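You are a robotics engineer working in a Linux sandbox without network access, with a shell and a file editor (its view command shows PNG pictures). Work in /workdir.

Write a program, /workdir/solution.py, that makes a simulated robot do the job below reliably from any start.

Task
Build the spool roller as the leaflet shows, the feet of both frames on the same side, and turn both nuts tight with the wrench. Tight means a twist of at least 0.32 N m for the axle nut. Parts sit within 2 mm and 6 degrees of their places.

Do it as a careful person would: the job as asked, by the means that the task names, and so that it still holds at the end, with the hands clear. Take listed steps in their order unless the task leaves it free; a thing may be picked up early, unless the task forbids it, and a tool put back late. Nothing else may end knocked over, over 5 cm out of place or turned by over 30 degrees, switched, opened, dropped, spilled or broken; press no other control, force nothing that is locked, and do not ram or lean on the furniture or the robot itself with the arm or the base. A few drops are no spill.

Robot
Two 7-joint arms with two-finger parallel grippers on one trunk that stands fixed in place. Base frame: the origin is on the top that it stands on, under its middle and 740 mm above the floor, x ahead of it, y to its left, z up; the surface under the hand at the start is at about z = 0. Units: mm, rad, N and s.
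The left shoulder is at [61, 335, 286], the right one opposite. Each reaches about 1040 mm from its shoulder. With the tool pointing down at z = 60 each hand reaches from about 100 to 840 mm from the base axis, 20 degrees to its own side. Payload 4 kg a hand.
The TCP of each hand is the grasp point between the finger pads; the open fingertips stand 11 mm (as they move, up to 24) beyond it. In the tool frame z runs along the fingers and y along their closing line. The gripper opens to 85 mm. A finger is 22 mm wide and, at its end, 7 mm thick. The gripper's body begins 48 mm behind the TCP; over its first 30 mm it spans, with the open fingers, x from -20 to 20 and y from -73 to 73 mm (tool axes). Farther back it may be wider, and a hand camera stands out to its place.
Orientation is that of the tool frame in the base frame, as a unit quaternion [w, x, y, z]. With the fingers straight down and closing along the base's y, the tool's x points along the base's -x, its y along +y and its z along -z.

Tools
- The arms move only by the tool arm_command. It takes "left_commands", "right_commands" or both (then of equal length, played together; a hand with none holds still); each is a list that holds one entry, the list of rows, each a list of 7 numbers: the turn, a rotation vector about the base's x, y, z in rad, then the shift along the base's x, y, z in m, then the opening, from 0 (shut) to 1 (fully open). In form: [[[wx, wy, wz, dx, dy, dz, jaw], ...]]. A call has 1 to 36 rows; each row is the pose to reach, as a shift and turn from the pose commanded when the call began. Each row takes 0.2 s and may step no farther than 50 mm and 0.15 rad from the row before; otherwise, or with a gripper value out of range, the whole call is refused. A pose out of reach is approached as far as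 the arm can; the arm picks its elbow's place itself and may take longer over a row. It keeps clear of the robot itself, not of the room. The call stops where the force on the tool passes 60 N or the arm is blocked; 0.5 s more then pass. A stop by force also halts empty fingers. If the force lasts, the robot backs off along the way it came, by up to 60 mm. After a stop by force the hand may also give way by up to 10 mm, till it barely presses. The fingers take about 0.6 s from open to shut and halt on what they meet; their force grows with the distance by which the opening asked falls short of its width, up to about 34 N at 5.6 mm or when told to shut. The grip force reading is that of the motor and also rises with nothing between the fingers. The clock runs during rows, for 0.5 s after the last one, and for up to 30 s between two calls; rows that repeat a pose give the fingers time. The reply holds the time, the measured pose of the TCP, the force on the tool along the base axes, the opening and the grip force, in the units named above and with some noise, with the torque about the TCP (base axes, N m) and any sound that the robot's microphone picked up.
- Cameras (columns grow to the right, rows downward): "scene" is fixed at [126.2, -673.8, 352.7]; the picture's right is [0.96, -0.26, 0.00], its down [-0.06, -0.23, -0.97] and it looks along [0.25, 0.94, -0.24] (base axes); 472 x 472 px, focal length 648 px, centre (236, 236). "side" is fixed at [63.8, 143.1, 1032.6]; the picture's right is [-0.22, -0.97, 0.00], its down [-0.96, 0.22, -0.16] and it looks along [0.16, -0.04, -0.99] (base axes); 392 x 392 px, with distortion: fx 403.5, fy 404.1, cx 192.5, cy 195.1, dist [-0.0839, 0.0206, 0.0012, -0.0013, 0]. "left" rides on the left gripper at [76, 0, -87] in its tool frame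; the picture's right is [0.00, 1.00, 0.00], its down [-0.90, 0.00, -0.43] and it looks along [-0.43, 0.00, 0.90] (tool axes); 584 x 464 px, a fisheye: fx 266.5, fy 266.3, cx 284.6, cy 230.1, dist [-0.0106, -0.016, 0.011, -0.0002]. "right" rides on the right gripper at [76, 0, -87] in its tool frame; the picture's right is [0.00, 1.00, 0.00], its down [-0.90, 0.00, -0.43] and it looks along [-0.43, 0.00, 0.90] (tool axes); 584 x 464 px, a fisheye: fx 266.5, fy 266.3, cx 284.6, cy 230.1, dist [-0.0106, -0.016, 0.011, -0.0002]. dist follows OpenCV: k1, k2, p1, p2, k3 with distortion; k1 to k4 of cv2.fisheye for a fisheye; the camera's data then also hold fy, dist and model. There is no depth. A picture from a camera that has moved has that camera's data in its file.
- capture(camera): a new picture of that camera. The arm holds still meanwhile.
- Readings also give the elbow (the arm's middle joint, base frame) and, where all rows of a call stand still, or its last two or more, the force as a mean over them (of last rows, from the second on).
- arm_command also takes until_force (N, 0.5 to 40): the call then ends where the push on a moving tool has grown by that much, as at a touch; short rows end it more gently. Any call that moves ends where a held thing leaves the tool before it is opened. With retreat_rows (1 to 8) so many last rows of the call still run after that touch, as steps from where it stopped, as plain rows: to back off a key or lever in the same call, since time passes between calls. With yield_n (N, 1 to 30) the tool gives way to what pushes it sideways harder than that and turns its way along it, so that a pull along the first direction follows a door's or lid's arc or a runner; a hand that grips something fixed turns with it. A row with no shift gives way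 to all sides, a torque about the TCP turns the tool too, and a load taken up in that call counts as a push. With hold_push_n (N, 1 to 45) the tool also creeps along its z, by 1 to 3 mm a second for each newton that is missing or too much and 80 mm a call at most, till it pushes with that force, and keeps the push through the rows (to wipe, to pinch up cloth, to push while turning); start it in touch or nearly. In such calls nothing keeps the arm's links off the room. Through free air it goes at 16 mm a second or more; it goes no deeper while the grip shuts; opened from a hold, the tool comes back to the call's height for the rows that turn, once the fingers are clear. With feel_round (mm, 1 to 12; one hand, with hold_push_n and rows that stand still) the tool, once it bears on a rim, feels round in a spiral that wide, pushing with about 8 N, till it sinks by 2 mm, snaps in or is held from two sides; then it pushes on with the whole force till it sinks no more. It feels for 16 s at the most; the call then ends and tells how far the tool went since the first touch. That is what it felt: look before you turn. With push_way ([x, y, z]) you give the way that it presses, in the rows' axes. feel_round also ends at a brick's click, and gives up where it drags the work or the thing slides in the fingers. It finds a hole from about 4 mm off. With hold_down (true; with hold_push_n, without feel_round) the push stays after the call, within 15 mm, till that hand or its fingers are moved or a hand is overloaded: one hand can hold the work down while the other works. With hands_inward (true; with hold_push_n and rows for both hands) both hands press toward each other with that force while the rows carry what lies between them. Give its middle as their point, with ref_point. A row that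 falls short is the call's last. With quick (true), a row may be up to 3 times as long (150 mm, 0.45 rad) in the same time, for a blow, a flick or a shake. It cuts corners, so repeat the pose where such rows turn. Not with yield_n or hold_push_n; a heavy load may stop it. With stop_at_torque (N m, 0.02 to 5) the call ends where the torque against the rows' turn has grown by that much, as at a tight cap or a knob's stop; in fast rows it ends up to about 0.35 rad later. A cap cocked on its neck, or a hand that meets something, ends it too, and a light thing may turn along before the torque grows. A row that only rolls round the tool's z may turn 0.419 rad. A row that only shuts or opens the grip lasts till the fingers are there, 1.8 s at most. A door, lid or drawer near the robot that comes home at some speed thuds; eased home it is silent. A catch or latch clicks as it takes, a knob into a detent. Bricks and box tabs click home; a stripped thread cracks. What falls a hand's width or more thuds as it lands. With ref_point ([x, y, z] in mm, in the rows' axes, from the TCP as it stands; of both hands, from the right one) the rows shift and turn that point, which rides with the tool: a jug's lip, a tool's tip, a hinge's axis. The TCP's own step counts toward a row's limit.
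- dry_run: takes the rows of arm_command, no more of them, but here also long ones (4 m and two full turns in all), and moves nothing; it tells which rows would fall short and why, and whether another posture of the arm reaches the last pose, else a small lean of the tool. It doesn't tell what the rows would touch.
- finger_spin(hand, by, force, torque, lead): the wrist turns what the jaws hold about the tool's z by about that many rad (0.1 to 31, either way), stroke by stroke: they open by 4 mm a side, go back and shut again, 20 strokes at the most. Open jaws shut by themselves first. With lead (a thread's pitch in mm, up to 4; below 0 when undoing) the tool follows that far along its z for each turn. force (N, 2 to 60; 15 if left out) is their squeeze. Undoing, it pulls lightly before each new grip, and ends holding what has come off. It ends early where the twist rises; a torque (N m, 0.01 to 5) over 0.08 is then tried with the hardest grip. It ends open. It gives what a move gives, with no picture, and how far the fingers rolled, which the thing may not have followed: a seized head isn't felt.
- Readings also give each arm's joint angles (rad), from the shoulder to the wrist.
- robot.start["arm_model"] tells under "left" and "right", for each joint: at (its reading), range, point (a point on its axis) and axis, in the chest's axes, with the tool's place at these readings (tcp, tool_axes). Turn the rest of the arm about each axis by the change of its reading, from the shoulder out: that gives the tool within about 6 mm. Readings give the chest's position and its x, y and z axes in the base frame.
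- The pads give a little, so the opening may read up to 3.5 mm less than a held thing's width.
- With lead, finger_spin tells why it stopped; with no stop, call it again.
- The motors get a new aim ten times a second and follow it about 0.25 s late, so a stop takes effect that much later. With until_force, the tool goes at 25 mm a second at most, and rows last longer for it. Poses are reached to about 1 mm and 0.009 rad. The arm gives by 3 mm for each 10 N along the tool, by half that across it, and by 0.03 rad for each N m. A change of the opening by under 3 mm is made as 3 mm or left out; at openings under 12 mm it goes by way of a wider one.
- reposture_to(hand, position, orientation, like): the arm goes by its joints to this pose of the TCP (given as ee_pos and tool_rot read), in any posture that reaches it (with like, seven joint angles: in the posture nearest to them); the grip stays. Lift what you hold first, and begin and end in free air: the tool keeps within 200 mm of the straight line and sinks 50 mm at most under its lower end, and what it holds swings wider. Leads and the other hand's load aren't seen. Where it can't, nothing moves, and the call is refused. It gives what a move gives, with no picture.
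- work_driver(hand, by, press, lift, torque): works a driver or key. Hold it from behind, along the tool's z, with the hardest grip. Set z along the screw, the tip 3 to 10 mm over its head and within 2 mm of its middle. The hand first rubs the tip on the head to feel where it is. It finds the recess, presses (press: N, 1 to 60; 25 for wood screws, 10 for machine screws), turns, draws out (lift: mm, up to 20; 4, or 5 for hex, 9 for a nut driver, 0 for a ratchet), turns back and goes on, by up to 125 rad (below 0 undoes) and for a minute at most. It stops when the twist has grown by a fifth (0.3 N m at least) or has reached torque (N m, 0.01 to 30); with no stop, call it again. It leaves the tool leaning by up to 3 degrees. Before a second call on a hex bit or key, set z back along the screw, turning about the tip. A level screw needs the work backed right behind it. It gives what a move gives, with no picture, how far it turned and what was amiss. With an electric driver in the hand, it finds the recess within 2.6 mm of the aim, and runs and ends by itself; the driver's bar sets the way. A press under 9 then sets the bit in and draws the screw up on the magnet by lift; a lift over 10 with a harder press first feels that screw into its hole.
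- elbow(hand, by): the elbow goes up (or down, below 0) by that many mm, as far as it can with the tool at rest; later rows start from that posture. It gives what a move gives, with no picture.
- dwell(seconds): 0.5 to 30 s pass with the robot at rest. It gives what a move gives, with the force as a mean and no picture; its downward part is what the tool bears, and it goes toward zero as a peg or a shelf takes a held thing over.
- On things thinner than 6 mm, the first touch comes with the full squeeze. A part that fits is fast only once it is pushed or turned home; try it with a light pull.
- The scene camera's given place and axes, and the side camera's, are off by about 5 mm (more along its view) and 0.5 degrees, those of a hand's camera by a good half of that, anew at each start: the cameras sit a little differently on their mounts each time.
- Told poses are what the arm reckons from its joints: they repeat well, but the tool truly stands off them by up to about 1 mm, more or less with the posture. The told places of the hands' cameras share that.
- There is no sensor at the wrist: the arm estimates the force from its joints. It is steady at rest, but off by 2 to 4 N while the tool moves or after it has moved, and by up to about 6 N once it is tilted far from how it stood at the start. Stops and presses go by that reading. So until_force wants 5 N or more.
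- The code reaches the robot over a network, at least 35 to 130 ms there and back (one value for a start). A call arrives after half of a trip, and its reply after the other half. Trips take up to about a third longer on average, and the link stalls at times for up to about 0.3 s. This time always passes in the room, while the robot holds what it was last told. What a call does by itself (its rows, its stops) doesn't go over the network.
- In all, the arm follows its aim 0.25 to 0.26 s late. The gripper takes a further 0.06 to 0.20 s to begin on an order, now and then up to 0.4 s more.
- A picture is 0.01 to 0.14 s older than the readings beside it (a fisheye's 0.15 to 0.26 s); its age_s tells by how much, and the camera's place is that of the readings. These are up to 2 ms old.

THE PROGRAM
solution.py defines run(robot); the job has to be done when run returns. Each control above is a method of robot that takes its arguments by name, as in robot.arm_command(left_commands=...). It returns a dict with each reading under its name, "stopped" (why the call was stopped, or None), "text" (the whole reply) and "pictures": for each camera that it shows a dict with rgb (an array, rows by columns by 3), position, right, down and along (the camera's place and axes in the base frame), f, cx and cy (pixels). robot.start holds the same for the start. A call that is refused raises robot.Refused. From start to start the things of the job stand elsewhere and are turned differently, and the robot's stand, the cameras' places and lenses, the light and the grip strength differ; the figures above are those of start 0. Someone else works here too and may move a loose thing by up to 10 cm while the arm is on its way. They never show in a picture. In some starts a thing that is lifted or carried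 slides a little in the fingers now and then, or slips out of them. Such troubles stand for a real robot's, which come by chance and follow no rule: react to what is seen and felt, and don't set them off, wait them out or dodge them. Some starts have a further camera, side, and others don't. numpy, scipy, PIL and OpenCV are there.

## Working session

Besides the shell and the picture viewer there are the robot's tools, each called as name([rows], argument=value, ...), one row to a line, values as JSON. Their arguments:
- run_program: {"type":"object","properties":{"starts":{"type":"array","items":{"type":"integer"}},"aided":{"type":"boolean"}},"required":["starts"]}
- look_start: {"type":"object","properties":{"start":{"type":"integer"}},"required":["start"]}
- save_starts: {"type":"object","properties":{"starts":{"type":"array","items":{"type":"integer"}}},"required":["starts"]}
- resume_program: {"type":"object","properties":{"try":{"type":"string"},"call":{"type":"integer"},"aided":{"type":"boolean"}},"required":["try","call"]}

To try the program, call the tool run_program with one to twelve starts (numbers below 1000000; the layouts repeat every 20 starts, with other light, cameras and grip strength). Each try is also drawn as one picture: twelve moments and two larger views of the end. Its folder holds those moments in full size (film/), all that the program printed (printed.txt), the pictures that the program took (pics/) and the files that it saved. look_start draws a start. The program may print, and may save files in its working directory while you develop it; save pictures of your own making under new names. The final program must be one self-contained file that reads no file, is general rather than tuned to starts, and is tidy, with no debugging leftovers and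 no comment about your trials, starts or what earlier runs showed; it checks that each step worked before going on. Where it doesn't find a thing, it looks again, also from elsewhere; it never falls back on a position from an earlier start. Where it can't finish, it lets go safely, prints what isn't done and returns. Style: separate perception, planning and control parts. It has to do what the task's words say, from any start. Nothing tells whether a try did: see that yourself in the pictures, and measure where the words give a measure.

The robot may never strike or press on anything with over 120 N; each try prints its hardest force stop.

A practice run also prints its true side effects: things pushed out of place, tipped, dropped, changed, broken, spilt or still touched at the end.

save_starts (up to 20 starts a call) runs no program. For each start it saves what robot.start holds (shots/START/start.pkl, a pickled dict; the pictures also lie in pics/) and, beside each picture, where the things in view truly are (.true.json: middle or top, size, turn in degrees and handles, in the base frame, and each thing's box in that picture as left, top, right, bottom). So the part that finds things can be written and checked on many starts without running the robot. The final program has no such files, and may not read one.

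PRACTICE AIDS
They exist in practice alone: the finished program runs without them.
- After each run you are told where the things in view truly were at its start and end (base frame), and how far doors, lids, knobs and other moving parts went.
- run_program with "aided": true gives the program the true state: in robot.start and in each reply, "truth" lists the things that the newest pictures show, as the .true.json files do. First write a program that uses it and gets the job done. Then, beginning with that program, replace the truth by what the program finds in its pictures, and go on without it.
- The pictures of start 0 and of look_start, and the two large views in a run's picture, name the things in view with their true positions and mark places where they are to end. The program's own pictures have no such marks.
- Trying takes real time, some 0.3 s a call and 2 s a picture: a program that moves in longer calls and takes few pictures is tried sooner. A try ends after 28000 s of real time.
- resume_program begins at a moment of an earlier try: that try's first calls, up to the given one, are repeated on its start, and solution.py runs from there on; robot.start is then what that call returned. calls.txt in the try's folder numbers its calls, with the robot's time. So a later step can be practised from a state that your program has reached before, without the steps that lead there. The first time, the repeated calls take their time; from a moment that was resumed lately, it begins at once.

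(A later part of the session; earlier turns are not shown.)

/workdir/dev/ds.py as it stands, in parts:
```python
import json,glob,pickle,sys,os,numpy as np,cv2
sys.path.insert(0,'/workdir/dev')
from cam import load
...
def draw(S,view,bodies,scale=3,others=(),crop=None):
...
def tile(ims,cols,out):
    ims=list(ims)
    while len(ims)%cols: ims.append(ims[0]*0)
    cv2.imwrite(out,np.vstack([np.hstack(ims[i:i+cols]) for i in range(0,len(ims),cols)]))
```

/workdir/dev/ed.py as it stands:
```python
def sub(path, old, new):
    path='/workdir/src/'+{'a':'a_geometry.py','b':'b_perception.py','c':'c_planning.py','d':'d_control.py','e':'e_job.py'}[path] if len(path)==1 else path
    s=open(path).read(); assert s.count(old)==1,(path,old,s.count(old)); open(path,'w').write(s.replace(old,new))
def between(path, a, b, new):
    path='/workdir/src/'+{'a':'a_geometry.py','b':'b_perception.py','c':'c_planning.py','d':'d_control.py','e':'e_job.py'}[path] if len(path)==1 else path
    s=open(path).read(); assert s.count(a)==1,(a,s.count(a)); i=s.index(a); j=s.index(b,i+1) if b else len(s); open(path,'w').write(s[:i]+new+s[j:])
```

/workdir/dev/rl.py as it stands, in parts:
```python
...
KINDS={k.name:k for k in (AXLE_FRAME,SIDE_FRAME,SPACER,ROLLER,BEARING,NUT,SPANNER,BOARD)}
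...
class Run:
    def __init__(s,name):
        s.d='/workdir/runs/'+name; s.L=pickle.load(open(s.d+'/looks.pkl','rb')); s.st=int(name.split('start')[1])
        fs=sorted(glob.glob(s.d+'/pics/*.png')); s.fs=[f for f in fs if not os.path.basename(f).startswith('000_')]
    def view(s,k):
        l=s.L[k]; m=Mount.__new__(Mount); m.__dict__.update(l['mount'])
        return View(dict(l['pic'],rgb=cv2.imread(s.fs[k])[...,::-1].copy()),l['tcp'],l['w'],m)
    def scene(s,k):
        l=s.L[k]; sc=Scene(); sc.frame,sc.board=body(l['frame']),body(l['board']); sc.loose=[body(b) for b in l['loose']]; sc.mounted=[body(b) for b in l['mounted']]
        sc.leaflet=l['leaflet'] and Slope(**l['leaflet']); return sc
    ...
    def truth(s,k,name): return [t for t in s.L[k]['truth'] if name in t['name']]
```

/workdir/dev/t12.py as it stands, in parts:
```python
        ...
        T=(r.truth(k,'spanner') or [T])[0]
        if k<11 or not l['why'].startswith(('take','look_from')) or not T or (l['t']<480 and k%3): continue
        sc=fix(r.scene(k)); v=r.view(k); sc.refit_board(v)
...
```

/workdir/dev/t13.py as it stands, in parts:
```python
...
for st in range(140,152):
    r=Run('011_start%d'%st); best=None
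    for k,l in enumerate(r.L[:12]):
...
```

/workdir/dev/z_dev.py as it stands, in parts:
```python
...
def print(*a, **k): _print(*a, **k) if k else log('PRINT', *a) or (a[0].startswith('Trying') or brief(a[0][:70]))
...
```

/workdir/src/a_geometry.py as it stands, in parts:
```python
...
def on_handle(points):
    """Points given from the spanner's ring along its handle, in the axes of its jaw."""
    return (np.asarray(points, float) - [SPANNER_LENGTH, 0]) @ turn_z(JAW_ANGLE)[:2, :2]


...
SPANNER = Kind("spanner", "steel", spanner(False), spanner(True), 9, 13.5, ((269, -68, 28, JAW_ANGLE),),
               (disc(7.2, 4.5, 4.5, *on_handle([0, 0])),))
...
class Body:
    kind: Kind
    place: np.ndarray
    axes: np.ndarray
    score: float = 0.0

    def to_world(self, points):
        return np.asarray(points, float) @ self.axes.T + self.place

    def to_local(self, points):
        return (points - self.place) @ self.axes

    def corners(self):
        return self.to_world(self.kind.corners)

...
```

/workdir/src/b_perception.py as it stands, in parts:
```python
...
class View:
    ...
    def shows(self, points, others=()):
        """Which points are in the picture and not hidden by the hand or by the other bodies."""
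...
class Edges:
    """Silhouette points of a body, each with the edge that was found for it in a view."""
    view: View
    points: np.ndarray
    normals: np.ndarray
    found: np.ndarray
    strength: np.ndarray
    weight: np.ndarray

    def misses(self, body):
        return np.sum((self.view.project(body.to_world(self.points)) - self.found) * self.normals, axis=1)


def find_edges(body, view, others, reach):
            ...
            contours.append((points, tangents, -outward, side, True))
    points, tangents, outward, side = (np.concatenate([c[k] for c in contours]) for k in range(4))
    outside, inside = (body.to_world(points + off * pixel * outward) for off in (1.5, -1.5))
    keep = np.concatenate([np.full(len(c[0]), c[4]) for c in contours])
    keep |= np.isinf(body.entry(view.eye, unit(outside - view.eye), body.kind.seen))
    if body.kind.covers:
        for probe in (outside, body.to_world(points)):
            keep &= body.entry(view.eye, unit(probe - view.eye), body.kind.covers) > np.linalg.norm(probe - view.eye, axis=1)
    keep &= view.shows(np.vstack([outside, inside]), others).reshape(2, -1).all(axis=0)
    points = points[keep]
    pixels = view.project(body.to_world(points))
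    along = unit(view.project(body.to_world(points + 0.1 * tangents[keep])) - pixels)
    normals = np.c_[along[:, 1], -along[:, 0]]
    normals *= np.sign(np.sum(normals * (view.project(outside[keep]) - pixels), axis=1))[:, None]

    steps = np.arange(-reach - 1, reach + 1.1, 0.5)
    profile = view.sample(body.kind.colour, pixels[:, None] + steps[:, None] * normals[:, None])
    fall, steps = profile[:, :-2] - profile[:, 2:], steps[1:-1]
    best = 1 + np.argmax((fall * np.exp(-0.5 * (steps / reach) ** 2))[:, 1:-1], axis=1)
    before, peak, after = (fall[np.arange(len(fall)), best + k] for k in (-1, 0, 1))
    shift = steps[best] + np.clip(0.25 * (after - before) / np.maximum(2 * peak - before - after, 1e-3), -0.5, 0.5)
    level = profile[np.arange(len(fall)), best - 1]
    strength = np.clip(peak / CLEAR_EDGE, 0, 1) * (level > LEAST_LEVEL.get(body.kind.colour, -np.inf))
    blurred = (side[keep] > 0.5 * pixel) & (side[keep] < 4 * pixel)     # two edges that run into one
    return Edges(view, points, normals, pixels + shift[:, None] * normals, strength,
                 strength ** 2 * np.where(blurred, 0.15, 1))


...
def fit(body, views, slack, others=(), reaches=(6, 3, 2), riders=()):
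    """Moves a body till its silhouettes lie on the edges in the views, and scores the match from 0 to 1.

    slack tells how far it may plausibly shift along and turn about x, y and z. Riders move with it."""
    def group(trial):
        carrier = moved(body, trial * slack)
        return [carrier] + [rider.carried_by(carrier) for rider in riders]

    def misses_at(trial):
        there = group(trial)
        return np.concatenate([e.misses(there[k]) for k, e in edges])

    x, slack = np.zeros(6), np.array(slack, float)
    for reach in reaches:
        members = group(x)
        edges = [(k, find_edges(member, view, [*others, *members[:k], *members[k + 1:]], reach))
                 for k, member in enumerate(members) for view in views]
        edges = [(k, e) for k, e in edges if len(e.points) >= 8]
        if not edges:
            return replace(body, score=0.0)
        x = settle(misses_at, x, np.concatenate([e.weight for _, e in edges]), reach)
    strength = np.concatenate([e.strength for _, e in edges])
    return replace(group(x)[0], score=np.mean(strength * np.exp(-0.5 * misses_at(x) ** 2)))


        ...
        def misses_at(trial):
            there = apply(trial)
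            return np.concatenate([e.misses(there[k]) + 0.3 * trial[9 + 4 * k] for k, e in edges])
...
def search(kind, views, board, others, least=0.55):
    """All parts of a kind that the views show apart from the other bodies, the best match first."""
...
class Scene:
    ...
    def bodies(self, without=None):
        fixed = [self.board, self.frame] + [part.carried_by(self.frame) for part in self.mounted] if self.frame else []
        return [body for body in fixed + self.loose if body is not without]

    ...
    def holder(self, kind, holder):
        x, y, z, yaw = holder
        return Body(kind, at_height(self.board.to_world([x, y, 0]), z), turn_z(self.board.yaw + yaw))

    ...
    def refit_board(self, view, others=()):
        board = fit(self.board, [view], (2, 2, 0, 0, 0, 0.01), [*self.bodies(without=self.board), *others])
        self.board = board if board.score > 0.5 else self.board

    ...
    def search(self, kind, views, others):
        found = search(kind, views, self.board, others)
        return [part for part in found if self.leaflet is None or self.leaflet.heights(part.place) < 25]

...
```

View /workdir/pics/z5.png

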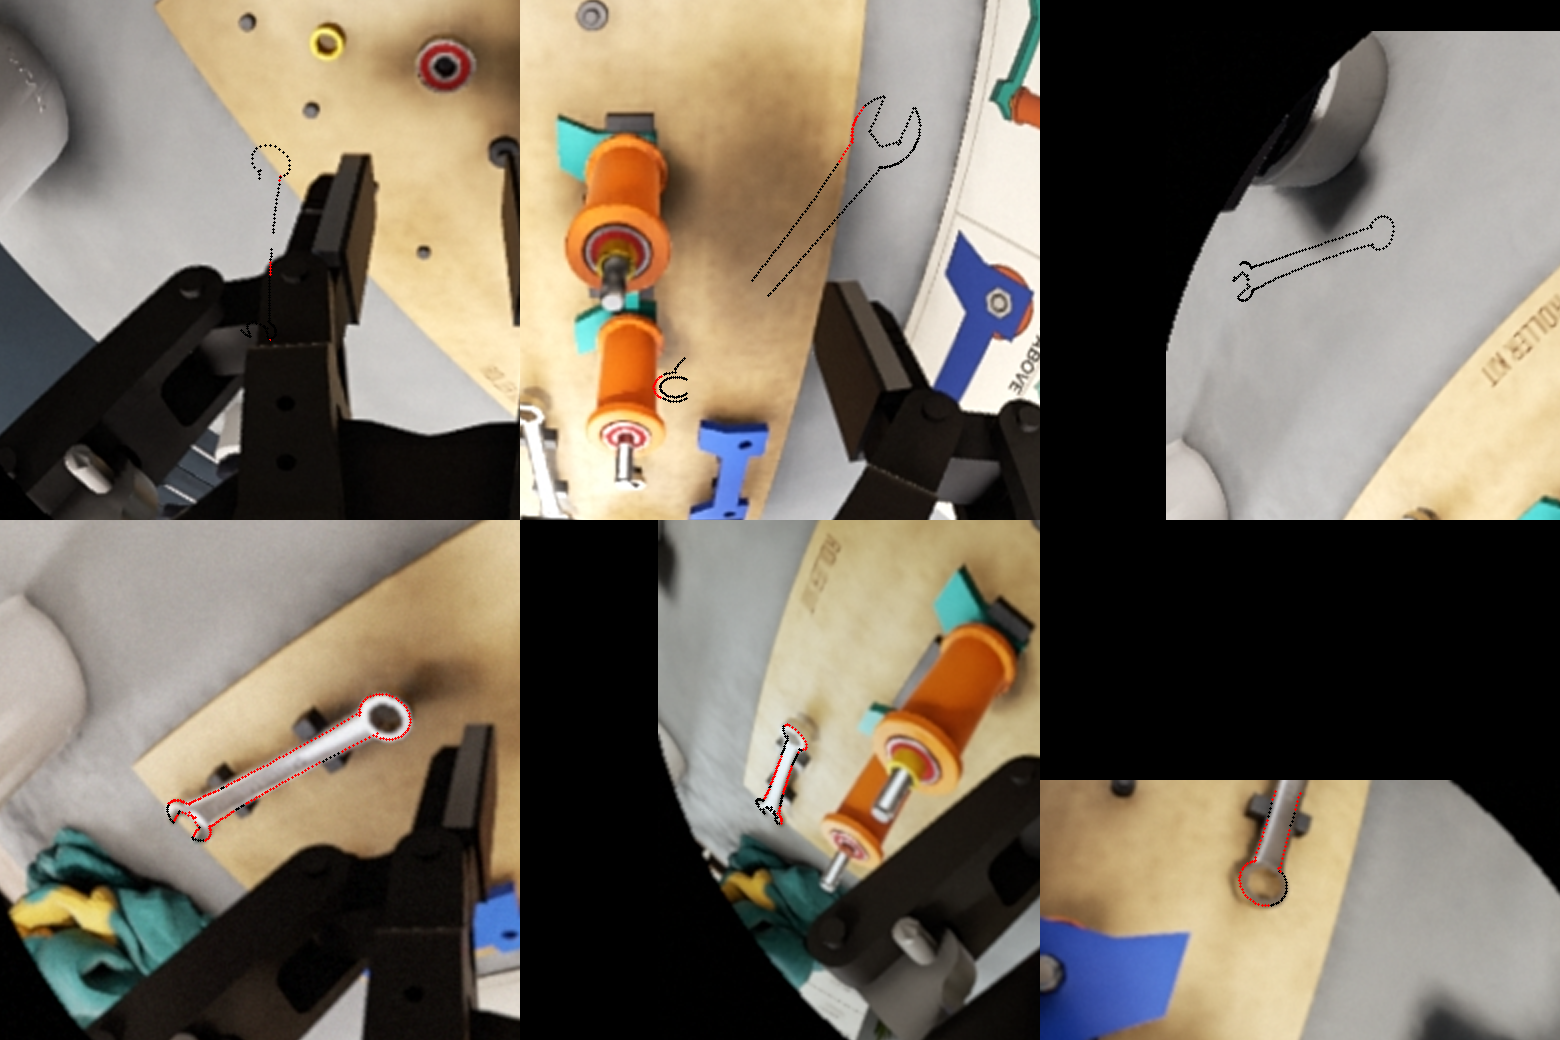

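```bash
cd /workdir && sed -i "s#fs=sorted(glob.glob(s.d+'/pics/\*.png'))#fs=sorted(glob.glob(s.d+'/pics/*.png'),key=lambda f:int(os.path.basename(f).split('_')[0]))#" dev/rl.py && cat > /tmp/e2.py <<'P'
import sys; sys.path.insert(0,'/workdir/dev')
from ed import *
sub('a','''    score: float = 0.0

''','''    score: float = 0.0      # how well it matched the pictures
    shown: float = 0.0      # and what share of its outline the best of them showed

''')
sub('b','''    weight: np.ndarray

''','''    weight: np.ndarray
    shown: float

''')
sub('b','''    keep &= view.shows(np.vstack([outside, inside]), others).reshape(2, -1).all(axis=0)
''','''    whole = max(keep.sum(), 1)
    keep &= view.shows(np.vstack([outside, inside]), others).reshape(2, -1).all(axis=0)
''')
sub('b','''np.where(blurred, 0.15, 1))''','''np.where(blurred, 0.15, 1), len(points) / whole)''')
sub('b','''    return replace(group(x)[0], score=np.mean(strength * np.exp(-0.5 * misses_at(x) ** 2)))''',
'''    return replace(group(x)[0], score=np.mean(strength * np.exp(-0.5 * misses_at(x) ** 2)),
                   shown=max(e.shown for _, e in edges))''')
P
python3 /tmp/e2.py && cat > dev/t14.py <<'P'
import sys; sys.path.insert(0,'dev')
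from rl import *
kind=KINDS[sys.argv[1]]; ims=[]; good=[]
for st in map(int,sys.argv[2:]):
    r=Run('011_start%d'%st); out=[]
    for k,l in enumerate(r.L[:80]):
        if k<11 or not l['why'].startswith(('take','look_from')) or k%2: continue
        sc=r.scene(k); sc.loose=[b for b in sc.loose if b.kind is not kind and (b.kind is not SPANNER)]; v=r.view(k); sc.refit_board(v)
        if kind is not SPANNER: sc.loose.append(sc.holder(SPANNER,SPANNER.holders[0]))
        for b in sc.search(kind,[v],sc.bodies()):
            c=b.to_world([*on_handle([76.5,0]),0]) if kind is SPANNER else b.place
            e=min([np.linalg.norm(c-t['centre']) for t in r.truth(k,kind.name)]+[999]); d=np.linalg.norm(v.eye-b.place)
            if e>20:
                out.append('%d:%.2f/%.2f@%.0f'%(k,b.score,b.shown,d)); im=draw(S,v,[b],3,sc.bodies(),crop=(c,75)); cv2.putText(im,'%d:%d %.2f'%(st,k,b.score),(2,145),0,.45,(255,0,0),1); ims.append(im)
            else: good.append((round(b.score,2),round(b.shown,2),round(d)))
    print(st,' '.join(out),flush=True)
print(sorted(good)[::3]); ims and tile(ims[:50],10,'pics/z6.png')
P
python3 dev/t14.py spanner 140 141 143 145 146 148 & python3 dev/t14.py nut 140 141 142 143 145 146 147 148 149 151; wait
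```

```text
140 
140 
141 
141 30:0.82/0.04@243
142 38:0.94/0.50@440
143 24:0.57/0.26@401 28:0.64/0.08@385 52:0.60/0.78@430 62:0.66/0.76@472
143 72:0.87/0.38@302
145 
145 28:0.87/0.07@546 40:0.66/0.36@492 52:0.61/0.88@410 64:0.60/0.84@415 72:0.60/0.87@473
146 28:0.65/0.94@441 28:0.65/1.00@478
146 26:0.69/0.83@470 48:0.58/0.27@314
147 
148 24:0.80/0.05@332 28:0.76/0.09@533
[(np.float64(0.56), np.float64(0.92), 301), (np.float64(0.63), np.float64(0.92), 353), (np.float64(0.65), np.float64(0.92), 299), (np.float64(0.78), np.float64(0.78), 278)]
148 28:0.78/0.83@442
149 
151 
[(np.float64(0.63), np.float64(0.83), 308), (np.float64(0.64), np.float64(1.0), 199), (np.float64(0.67), np.float64(0.79), 303), (np.float64(0.69), np.float64(0.79), 302), (np.float64(0.73), np.float64(0.83), 360), (np.float64(0.76), np.float64(0.79), 310), (np.float64(0.79), np.float64(1.0), 204), (np.float64(0.81), np.float64(0.83), 340), (np.float64(0.81), np.float64(1.0), 199), (np.float64(0.83), np.float64(0.79), 311), (np.float64(0.85), np.float64(0.79), 268), (np.float64(0.87), np.float64(0.67), 332), (np.float64(0.88), np.float64(0.79), 303), (np.float64(0.89), np.float64(1.0), 240), (np.float64(0.92), np.float64(0.78), 423), (np.float64(0.96), np.float64(0.78), 384)]
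```

```bash
cd /workdir && ls && wc -l src/*.py dev/*.py
```

```text
__pycache__
build.sh
dev
pics
runs
shots
solution.py
src
src_v1
src_v2
start0
summ.py
   264 src/a_geometry.py
   499 src/b_perception.py
   448 src/c_planning.py
   138 src/d_control.py
   521 src/e_job.py
    19 dev/cam.py
    32 dev/ds.py
     6 dev/ed.py
   184 dev/mock.py
    15 dev/mont.py
    23 dev/rl.py
    19 dev/st1.py
    19 dev/t1.py
    12 dev/t10.py
    16 dev/t11.py
    15 dev/t12.py
    14 dev/t13.py
    17 dev/t14.py
     7 dev/t2.py
    14 dev/t3.py
    16 dev/t4.py
    10 dev/t5.py
    24 dev/t6.py
    21 dev/t7.py
    15 dev/t8.py
    27 dev/t9.py
    16 dev/t_cal.py
    14 dev/t_plan.py
    15 dev/t_surv.py
    19 dev/t_y.py
    22 dev/x1.py
    12 dev/x2.py
    41 dev/x3.py
    62 dev/x4.py
    33 dev/x5.py
    35 dev/x6.py
    36 dev/xlib.py
    25 dev/y1.py
    79 dev/z_dev.py
  2804 total
```

```bash
cd /workdir && cat src/a_geometry.py
```

```text
"""Builds the spool roller from its kit and tightens both nuts with the spanner.

Lengths are in mm, angles in rad, forces in N; poses are in the robot's base frame.
The parts of this file: geometry and the kit, perception, planning, control, the job.
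"""
import itertools
from dataclasses import dataclass, field, replace
from functools import cached_property, lru_cache

import cv2
import numpy as np
from scipy import ndimage
from scipy.spatial.transform import Rotation

# ======================================================================================
# Geometry and the kit
# ======================================================================================

UP = np.array([0.0, 0.0, 1.0])
DEG = np.pi / 180


class Trouble(Exception):
    """A step did not work."""


class NoRoom(Trouble):
    """No pose is both in reach and clear for what is to be done at a place."""

    def __init__(self, what, place):
        super().__init__(f"found no way to {what}")
        self.place = place


def turn(vector):
    return Rotation.from_rotvec(np.asarray(vector, float)).as_matrix()


def turn_vector(matrix):
    return Rotation.from_matrix(matrix).as_rotvec()


def turn_z(angle):
    return turn(UP * angle)


def turn_y(angle):
    return turn([0, angle, 0])


def unit(vectors):
    return vectors / np.maximum(np.linalg.norm(vectors, axis=-1, keepdims=True), 1e-9)


def heading(vector):
    return np.arctan2(vector[1], vector[0])


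def way(angle):
    return np.array([np.cos(angle), np.sin(angle), 0.0])


def wrap(angle, period=2 * np.pi):
    return (angle + period / 2) % period - period / 2


def at_height(point, z):
    return np.array([point[0], point[1], z])


def apart(a, b):
    """Distance as seen from above."""
    return np.hypot(a[0] - b[0], a[1] - b[1])


class Prism:
    """A convex outline (counter-clockwise, in its body's xy plane) drawn out along z."""

    def __init__(self, outline, low, high):
        self.outline, self.low, self.high = np.array(outline, float), low, high
        count = len(self.outline)
        edges = np.roll(self.outline, -1, axis=0) - self.outline
        sides = unit(np.c_[edges[:, 1], -edges[:, 0], np.zeros(count)])
        self.normals = np.vstack([sides, UP, -UP])
        self.offsets = np.r_[np.sum(sides[:, :2] * self.outline, axis=1), high, -low]
        self.corners = np.vstack([np.c_[self.outline, np.full(count, z)] for z in (low, high)])

    def entry(self, eye, rays):
        """How far along each ray from the eye the prism begins; infinite where it is missed."""
        slope = rays @ self.normals.T
        along = (self.offsets - self.normals @ eye) / np.where(abs(slope) < 1e-9, 1e-9, slope)
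        enter = np.where(slope < 0, along, -np.inf).max(axis=1)
        leave = np.where(slope >= 0, along, np.inf).min(axis=1)
        return np.where((enter <= leave + 1e-6) & (leave > 0), enter, np.inf)

    def contour(self, eye, step):
        """Points of the silhouette seen from the eye: their tangents, their outward directions,
        and how wide the side face looks that lies between each of them and the nearer end face."""
        count = len(self.outline)
        facing = self.normals @ eye > self.offsets
        sides, here = facing[:count], np.arange(count)
        ahead = (here + 1) % count
        pairs = np.vstack([np.c_[here, ahead][sides != facing[count + 1]],
                           np.c_[here, ahead][sides != facing[count]] + count,
                           np.c_[here, here + count][sides != np.roll(sides, 1)]])
        starts, spans = self.corners[pairs[:, 0]], np.diff(self.corners[pairs], axis=1)[:, 0]
        shares = np.ceil(np.linalg.norm(spans, axis=1) / step).astype(int)
        edge = np.repeat(np.arange(len(pairs)), shares)
        part = (np.arange(len(edge)) - np.repeat(np.cumsum(shares) - shares, shares) + 0.5) / shares[edge]
        points, tangents = starts[edge] + part[:, None] * spans[edge], unit(spans[edge])
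        outward = unit(np.cross(tangents, points - eye))
        outward *= np.sign(np.sum(outward * (points - self.corners.mean(axis=0)), axis=1))[:, None]
        farther = facing[count] & (points[:, 2] == self.low) | facing[count + 1] & (points[:, 2] == self.high)
        return points, tangents, outward, farther * (self.high - self.low) * abs(outward[:, 2])


def circle(radius, count):
    angles = np.arange(count) * 2 * np.pi / count
    return radius * np.c_[np.cos(angles), np.sin(angles), np.zeros(count)]


def disc(radius, low, high, x=0.0, y=0.0, corners=24):
    return Prism(circle(radius, corners)[:, :2] + [x, y], low, high)


def box(x, y, z):
    return Prism([(x[0], y[0]), (x[1], y[0]), (x[1], y[1]), (x[0], y[1])], *z)


def frame_plate():
    """Either frame: x runs through its two holes, and its feet point along -y."""
    foot = np.array([(48.0, -32), (72, -32), (64, -14), (36, -14)])
    return [box((36, 64), (-14, 14), (-4, 4)), box((-64, -36), (-14, 14), (-4, 4)),
            box((-36, 36), (-14, 4), (-4, 4)), Prism(foot, -4, 4), Prism(foot[::-1] * [-1, 1], -4, 4)]


def on_handle(points):
    """Points given from the spanner's ring along its handle, in the axes of its jaw."""
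    return (np.asarray(points, float) - [SPANNER_LENGTH, 0]) @ turn_z(JAW_ANGLE)[:2, :2]


def spanner(thick):
    """The spanner, or only its upper faces: the origin lies where a nut sits in the jaw, and x points out of that."""
    stations = [(8, 5.8), (30, 5.2), (70, 5.6), (110, 6.8), (138, 8.8)]
    pieces = [(on_handle([(a, -p), (b, -q), (b, q), (a, p)]), 2) for (a, p), (b, q) in zip(stations, stations[1:])]
    pieces.append((on_handle(circle(10.4, 24)[:, :2]), 4.5))
    for flat in np.array([90, 150, 210, 270]) * DEG:        # the head lies behind four flats of the nut
        angles = flat + np.linspace(-1, 1, 9) * np.arccos((6.9 + 1.9 * np.cos(flat)) / 14.5)
        pieces.append((14.5 * np.c_[np.cos(angles), np.sin(angles)] - [1.9, 0], 3))
    return [Prism(outline, -half if thick else half, half) for outline, half in pieces]


@dataclass(eq=False)
class Kind:
    name: str
    colour: str             # the colour feature that sets it off
    seen: list              # the prisms that show this colour
    solid: list             # the prisms that take up room
    height: float = 0.0
    width: float = 0.0      # between the fingers
    holders: tuple = ()     # where the board has a peg or rest for it: x, y, height of its middle, yaw
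    holes: tuple = ()       # rims in its upper face inside which the colour ends
    covers: tuple = ()      # those of its solid prisms that may hide the coloured ones

    @cached_property
    def corners(self):
        return np.vstack([prism.corners for prism in self.solid])


BOARD_TOP = 14.0
AXLE_TIP = 126.0
AXLE_X = (-50.0, 50.0)
THREAD_PITCH = 1.25
SPANNER_LENGTH = 150.0      # from the middle of its ring to that of its jaw
JAW_ANGLE = 15 * DEG

AXLES = [disc(4, 4, 108, x, corners=12) for x in AXLE_X]
NEST = [box(x, y, (-4, 3)) for x, y in (((-31, 31), (4.3, 12)), ((-31, 31), (-22, -14.3)),
                                        ((64.3, 72), (-13, 10)), ((-72, -64.3), (-13, 10)))]
SPOOL = [disc(18, -34, -30), disc(15, -30, 30), disc(18, 30, 34)]
AXLE_FRAME = Kind("axle frame", "teal", frame_plate(), frame_plate() + AXLES + NEST, 8, covers=(*AXLES, *NEST))
SIDE_FRAME = Kind("side frame", "blue", frame_plate(), frame_plate(), 8, 18, ((200, 75, 28, 0),))
SPACER = Kind("spacer", "yellow", [disc(6.5, -4, 4)], [disc(6.5, -4, 4)], 8, 13,
              tuple((x, -74.5, 18, 0) for x in (-135.5, -180, -224.5, -269)))
ROLLER = Kind("roller", "orange", SPOOL, SPOOL, 68, 36)
BEARING = Kind("bearing", "red", [disc(9.1, 3.5, 3.5)], [disc(11, -3.5, 3.5)], 7, 22,
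               tuple((x, -15, 22.5, 0) for x in (-118, -168, -218, -268)), (disc(6.1, 3.5, 3.5),))
NUT = Kind("nut", "steel", [disc(7.5, 3.25, 3.25, corners=6)], [disc(7.5, -3.25, 3.25, corners=6)], 6.5, 13,
           tuple((x, 0, 25.25, 30 * DEG) for x in (150, 205)))
SPANNER = Kind("spanner", "steel", spanner(False), spanner(True), 9, 13.5, ((269, -68, 28, JAW_ANGLE),),
               (disc(7.2, 4.5, 4.5, *on_handle([0, 0])),))
PLANK = box((-300, 300), (-110, 110), (-7, 7))
FIXTURES = ([disc(3.5, 7, 18, x, y, 8) for x, y, *_ in BEARING.holders + NUT.holders]
            + [disc(3.5, 7, 15, x, y, 8) for x, y, *_ in SPACER.holders]
            + [box((x - 5, x + 5), (-81, -55), (7, 19)) for x in (160, 228)]
            + [box((x - 5, x + 5), (57, 83), (7, 17)) for x in (178, 222)])
BOARD = Kind("board", "wood", [PLANK], [PLANK, *FIXTURES], BOARD_TOP)

# The leaflet's steps: each kind of part with the height of its middle, and where along the frame it goes.
STEPS = [(SPACER, 26.0, AXLE_X), (BEARING, 33.5, AXLE_X), (ROLLER, 65.0, AXLE_X), (BEARING, 96.5, AXLE_X),
         (SPACER, 104.0, AXLE_X), (SIDE_FRAME, 112.0, (0.0,)), (NUT, 119.25, AXLE_X)]


@dataclass(eq=False)
class Body:
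    kind: Kind
    place: np.ndarray
    axes: np.ndarray
    score: float = 0.0      # how well it matched the pictures
    shown: float = 0.0      # and what share of its outline the best of them showed

    def to_world(self, points):
        return np.asarray(points, float) @ self.axes.T + self.place

    def to_local(self, points):
        return (points - self.place) @ self.axes

    def corners(self):
        return self.to_world(self.kind.corners)

    def entry(self, eye, rays, prisms=None):
        eye, rays = self.to_local(eye), rays @ self.axes
        return np.min([prism.entry(eye, rays) for prism in prisms or self.kind.solid], axis=0)

    def within(self, carrier):
        """The same body in the axes of something that has a place and axes."""
        return replace(self, place=(self.place - carrier.place) @ carrier.axes, axes=carrier.axes.T @ self.axes)

    def carried_by(self, carrier):
        return replace(self, place=carrier.axes @ self.place + carrier.place, axes=carrier.axes @ self.axes)

    @property
    def upright(self):
        return abs(self.axes[2, 2]) > 0.9

    @property
    def yaw(self):
        return heading(self.axes[:, 0])


def beyond_board(board, points):
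    """How far points lie outside the board as seen from above; below zero where they are over it."""
    return np.max(abs(board.to_local(points)[..., :2]) - PLANK.outline.max(axis=0), axis=-1)


def floor_under(board, point):
    return BOARD_TOP if beyond_board(board, point) < 1.5 else 0.0


def finger_reach(width):
    """How far the fingertips stand beyond the TCP at this opening."""
    return np.sqrt(57.5 ** 2 - (width / 2 - 5.6) ** 2) - 33.1


def finger_boxes(width, wider=0.0):
    """Pads, finger backs and links from this opening to a wider one, as ranges along the tool's x, y and z."""
    tip, inner, outer = finger_reach(width), width / 2, max(width, wider) / 2
    one_side = [((-11, 11), (inner, outer + 7.5), (tip - 18, tip)),
                ((-12, 12), (inner, outer + 15), (tip - 38, tip - 18)),
                ((-19, 19), (inner, outer + 31), (tip - 60, tip - 38)),
                ((-20, 20), (0, max(outer + 31, 62)), (-100, min(tip - 60, -42)))]
    return [(x, side, z) for x, y, z in one_side for side in (y, (-y[1], -y[0]))]
```

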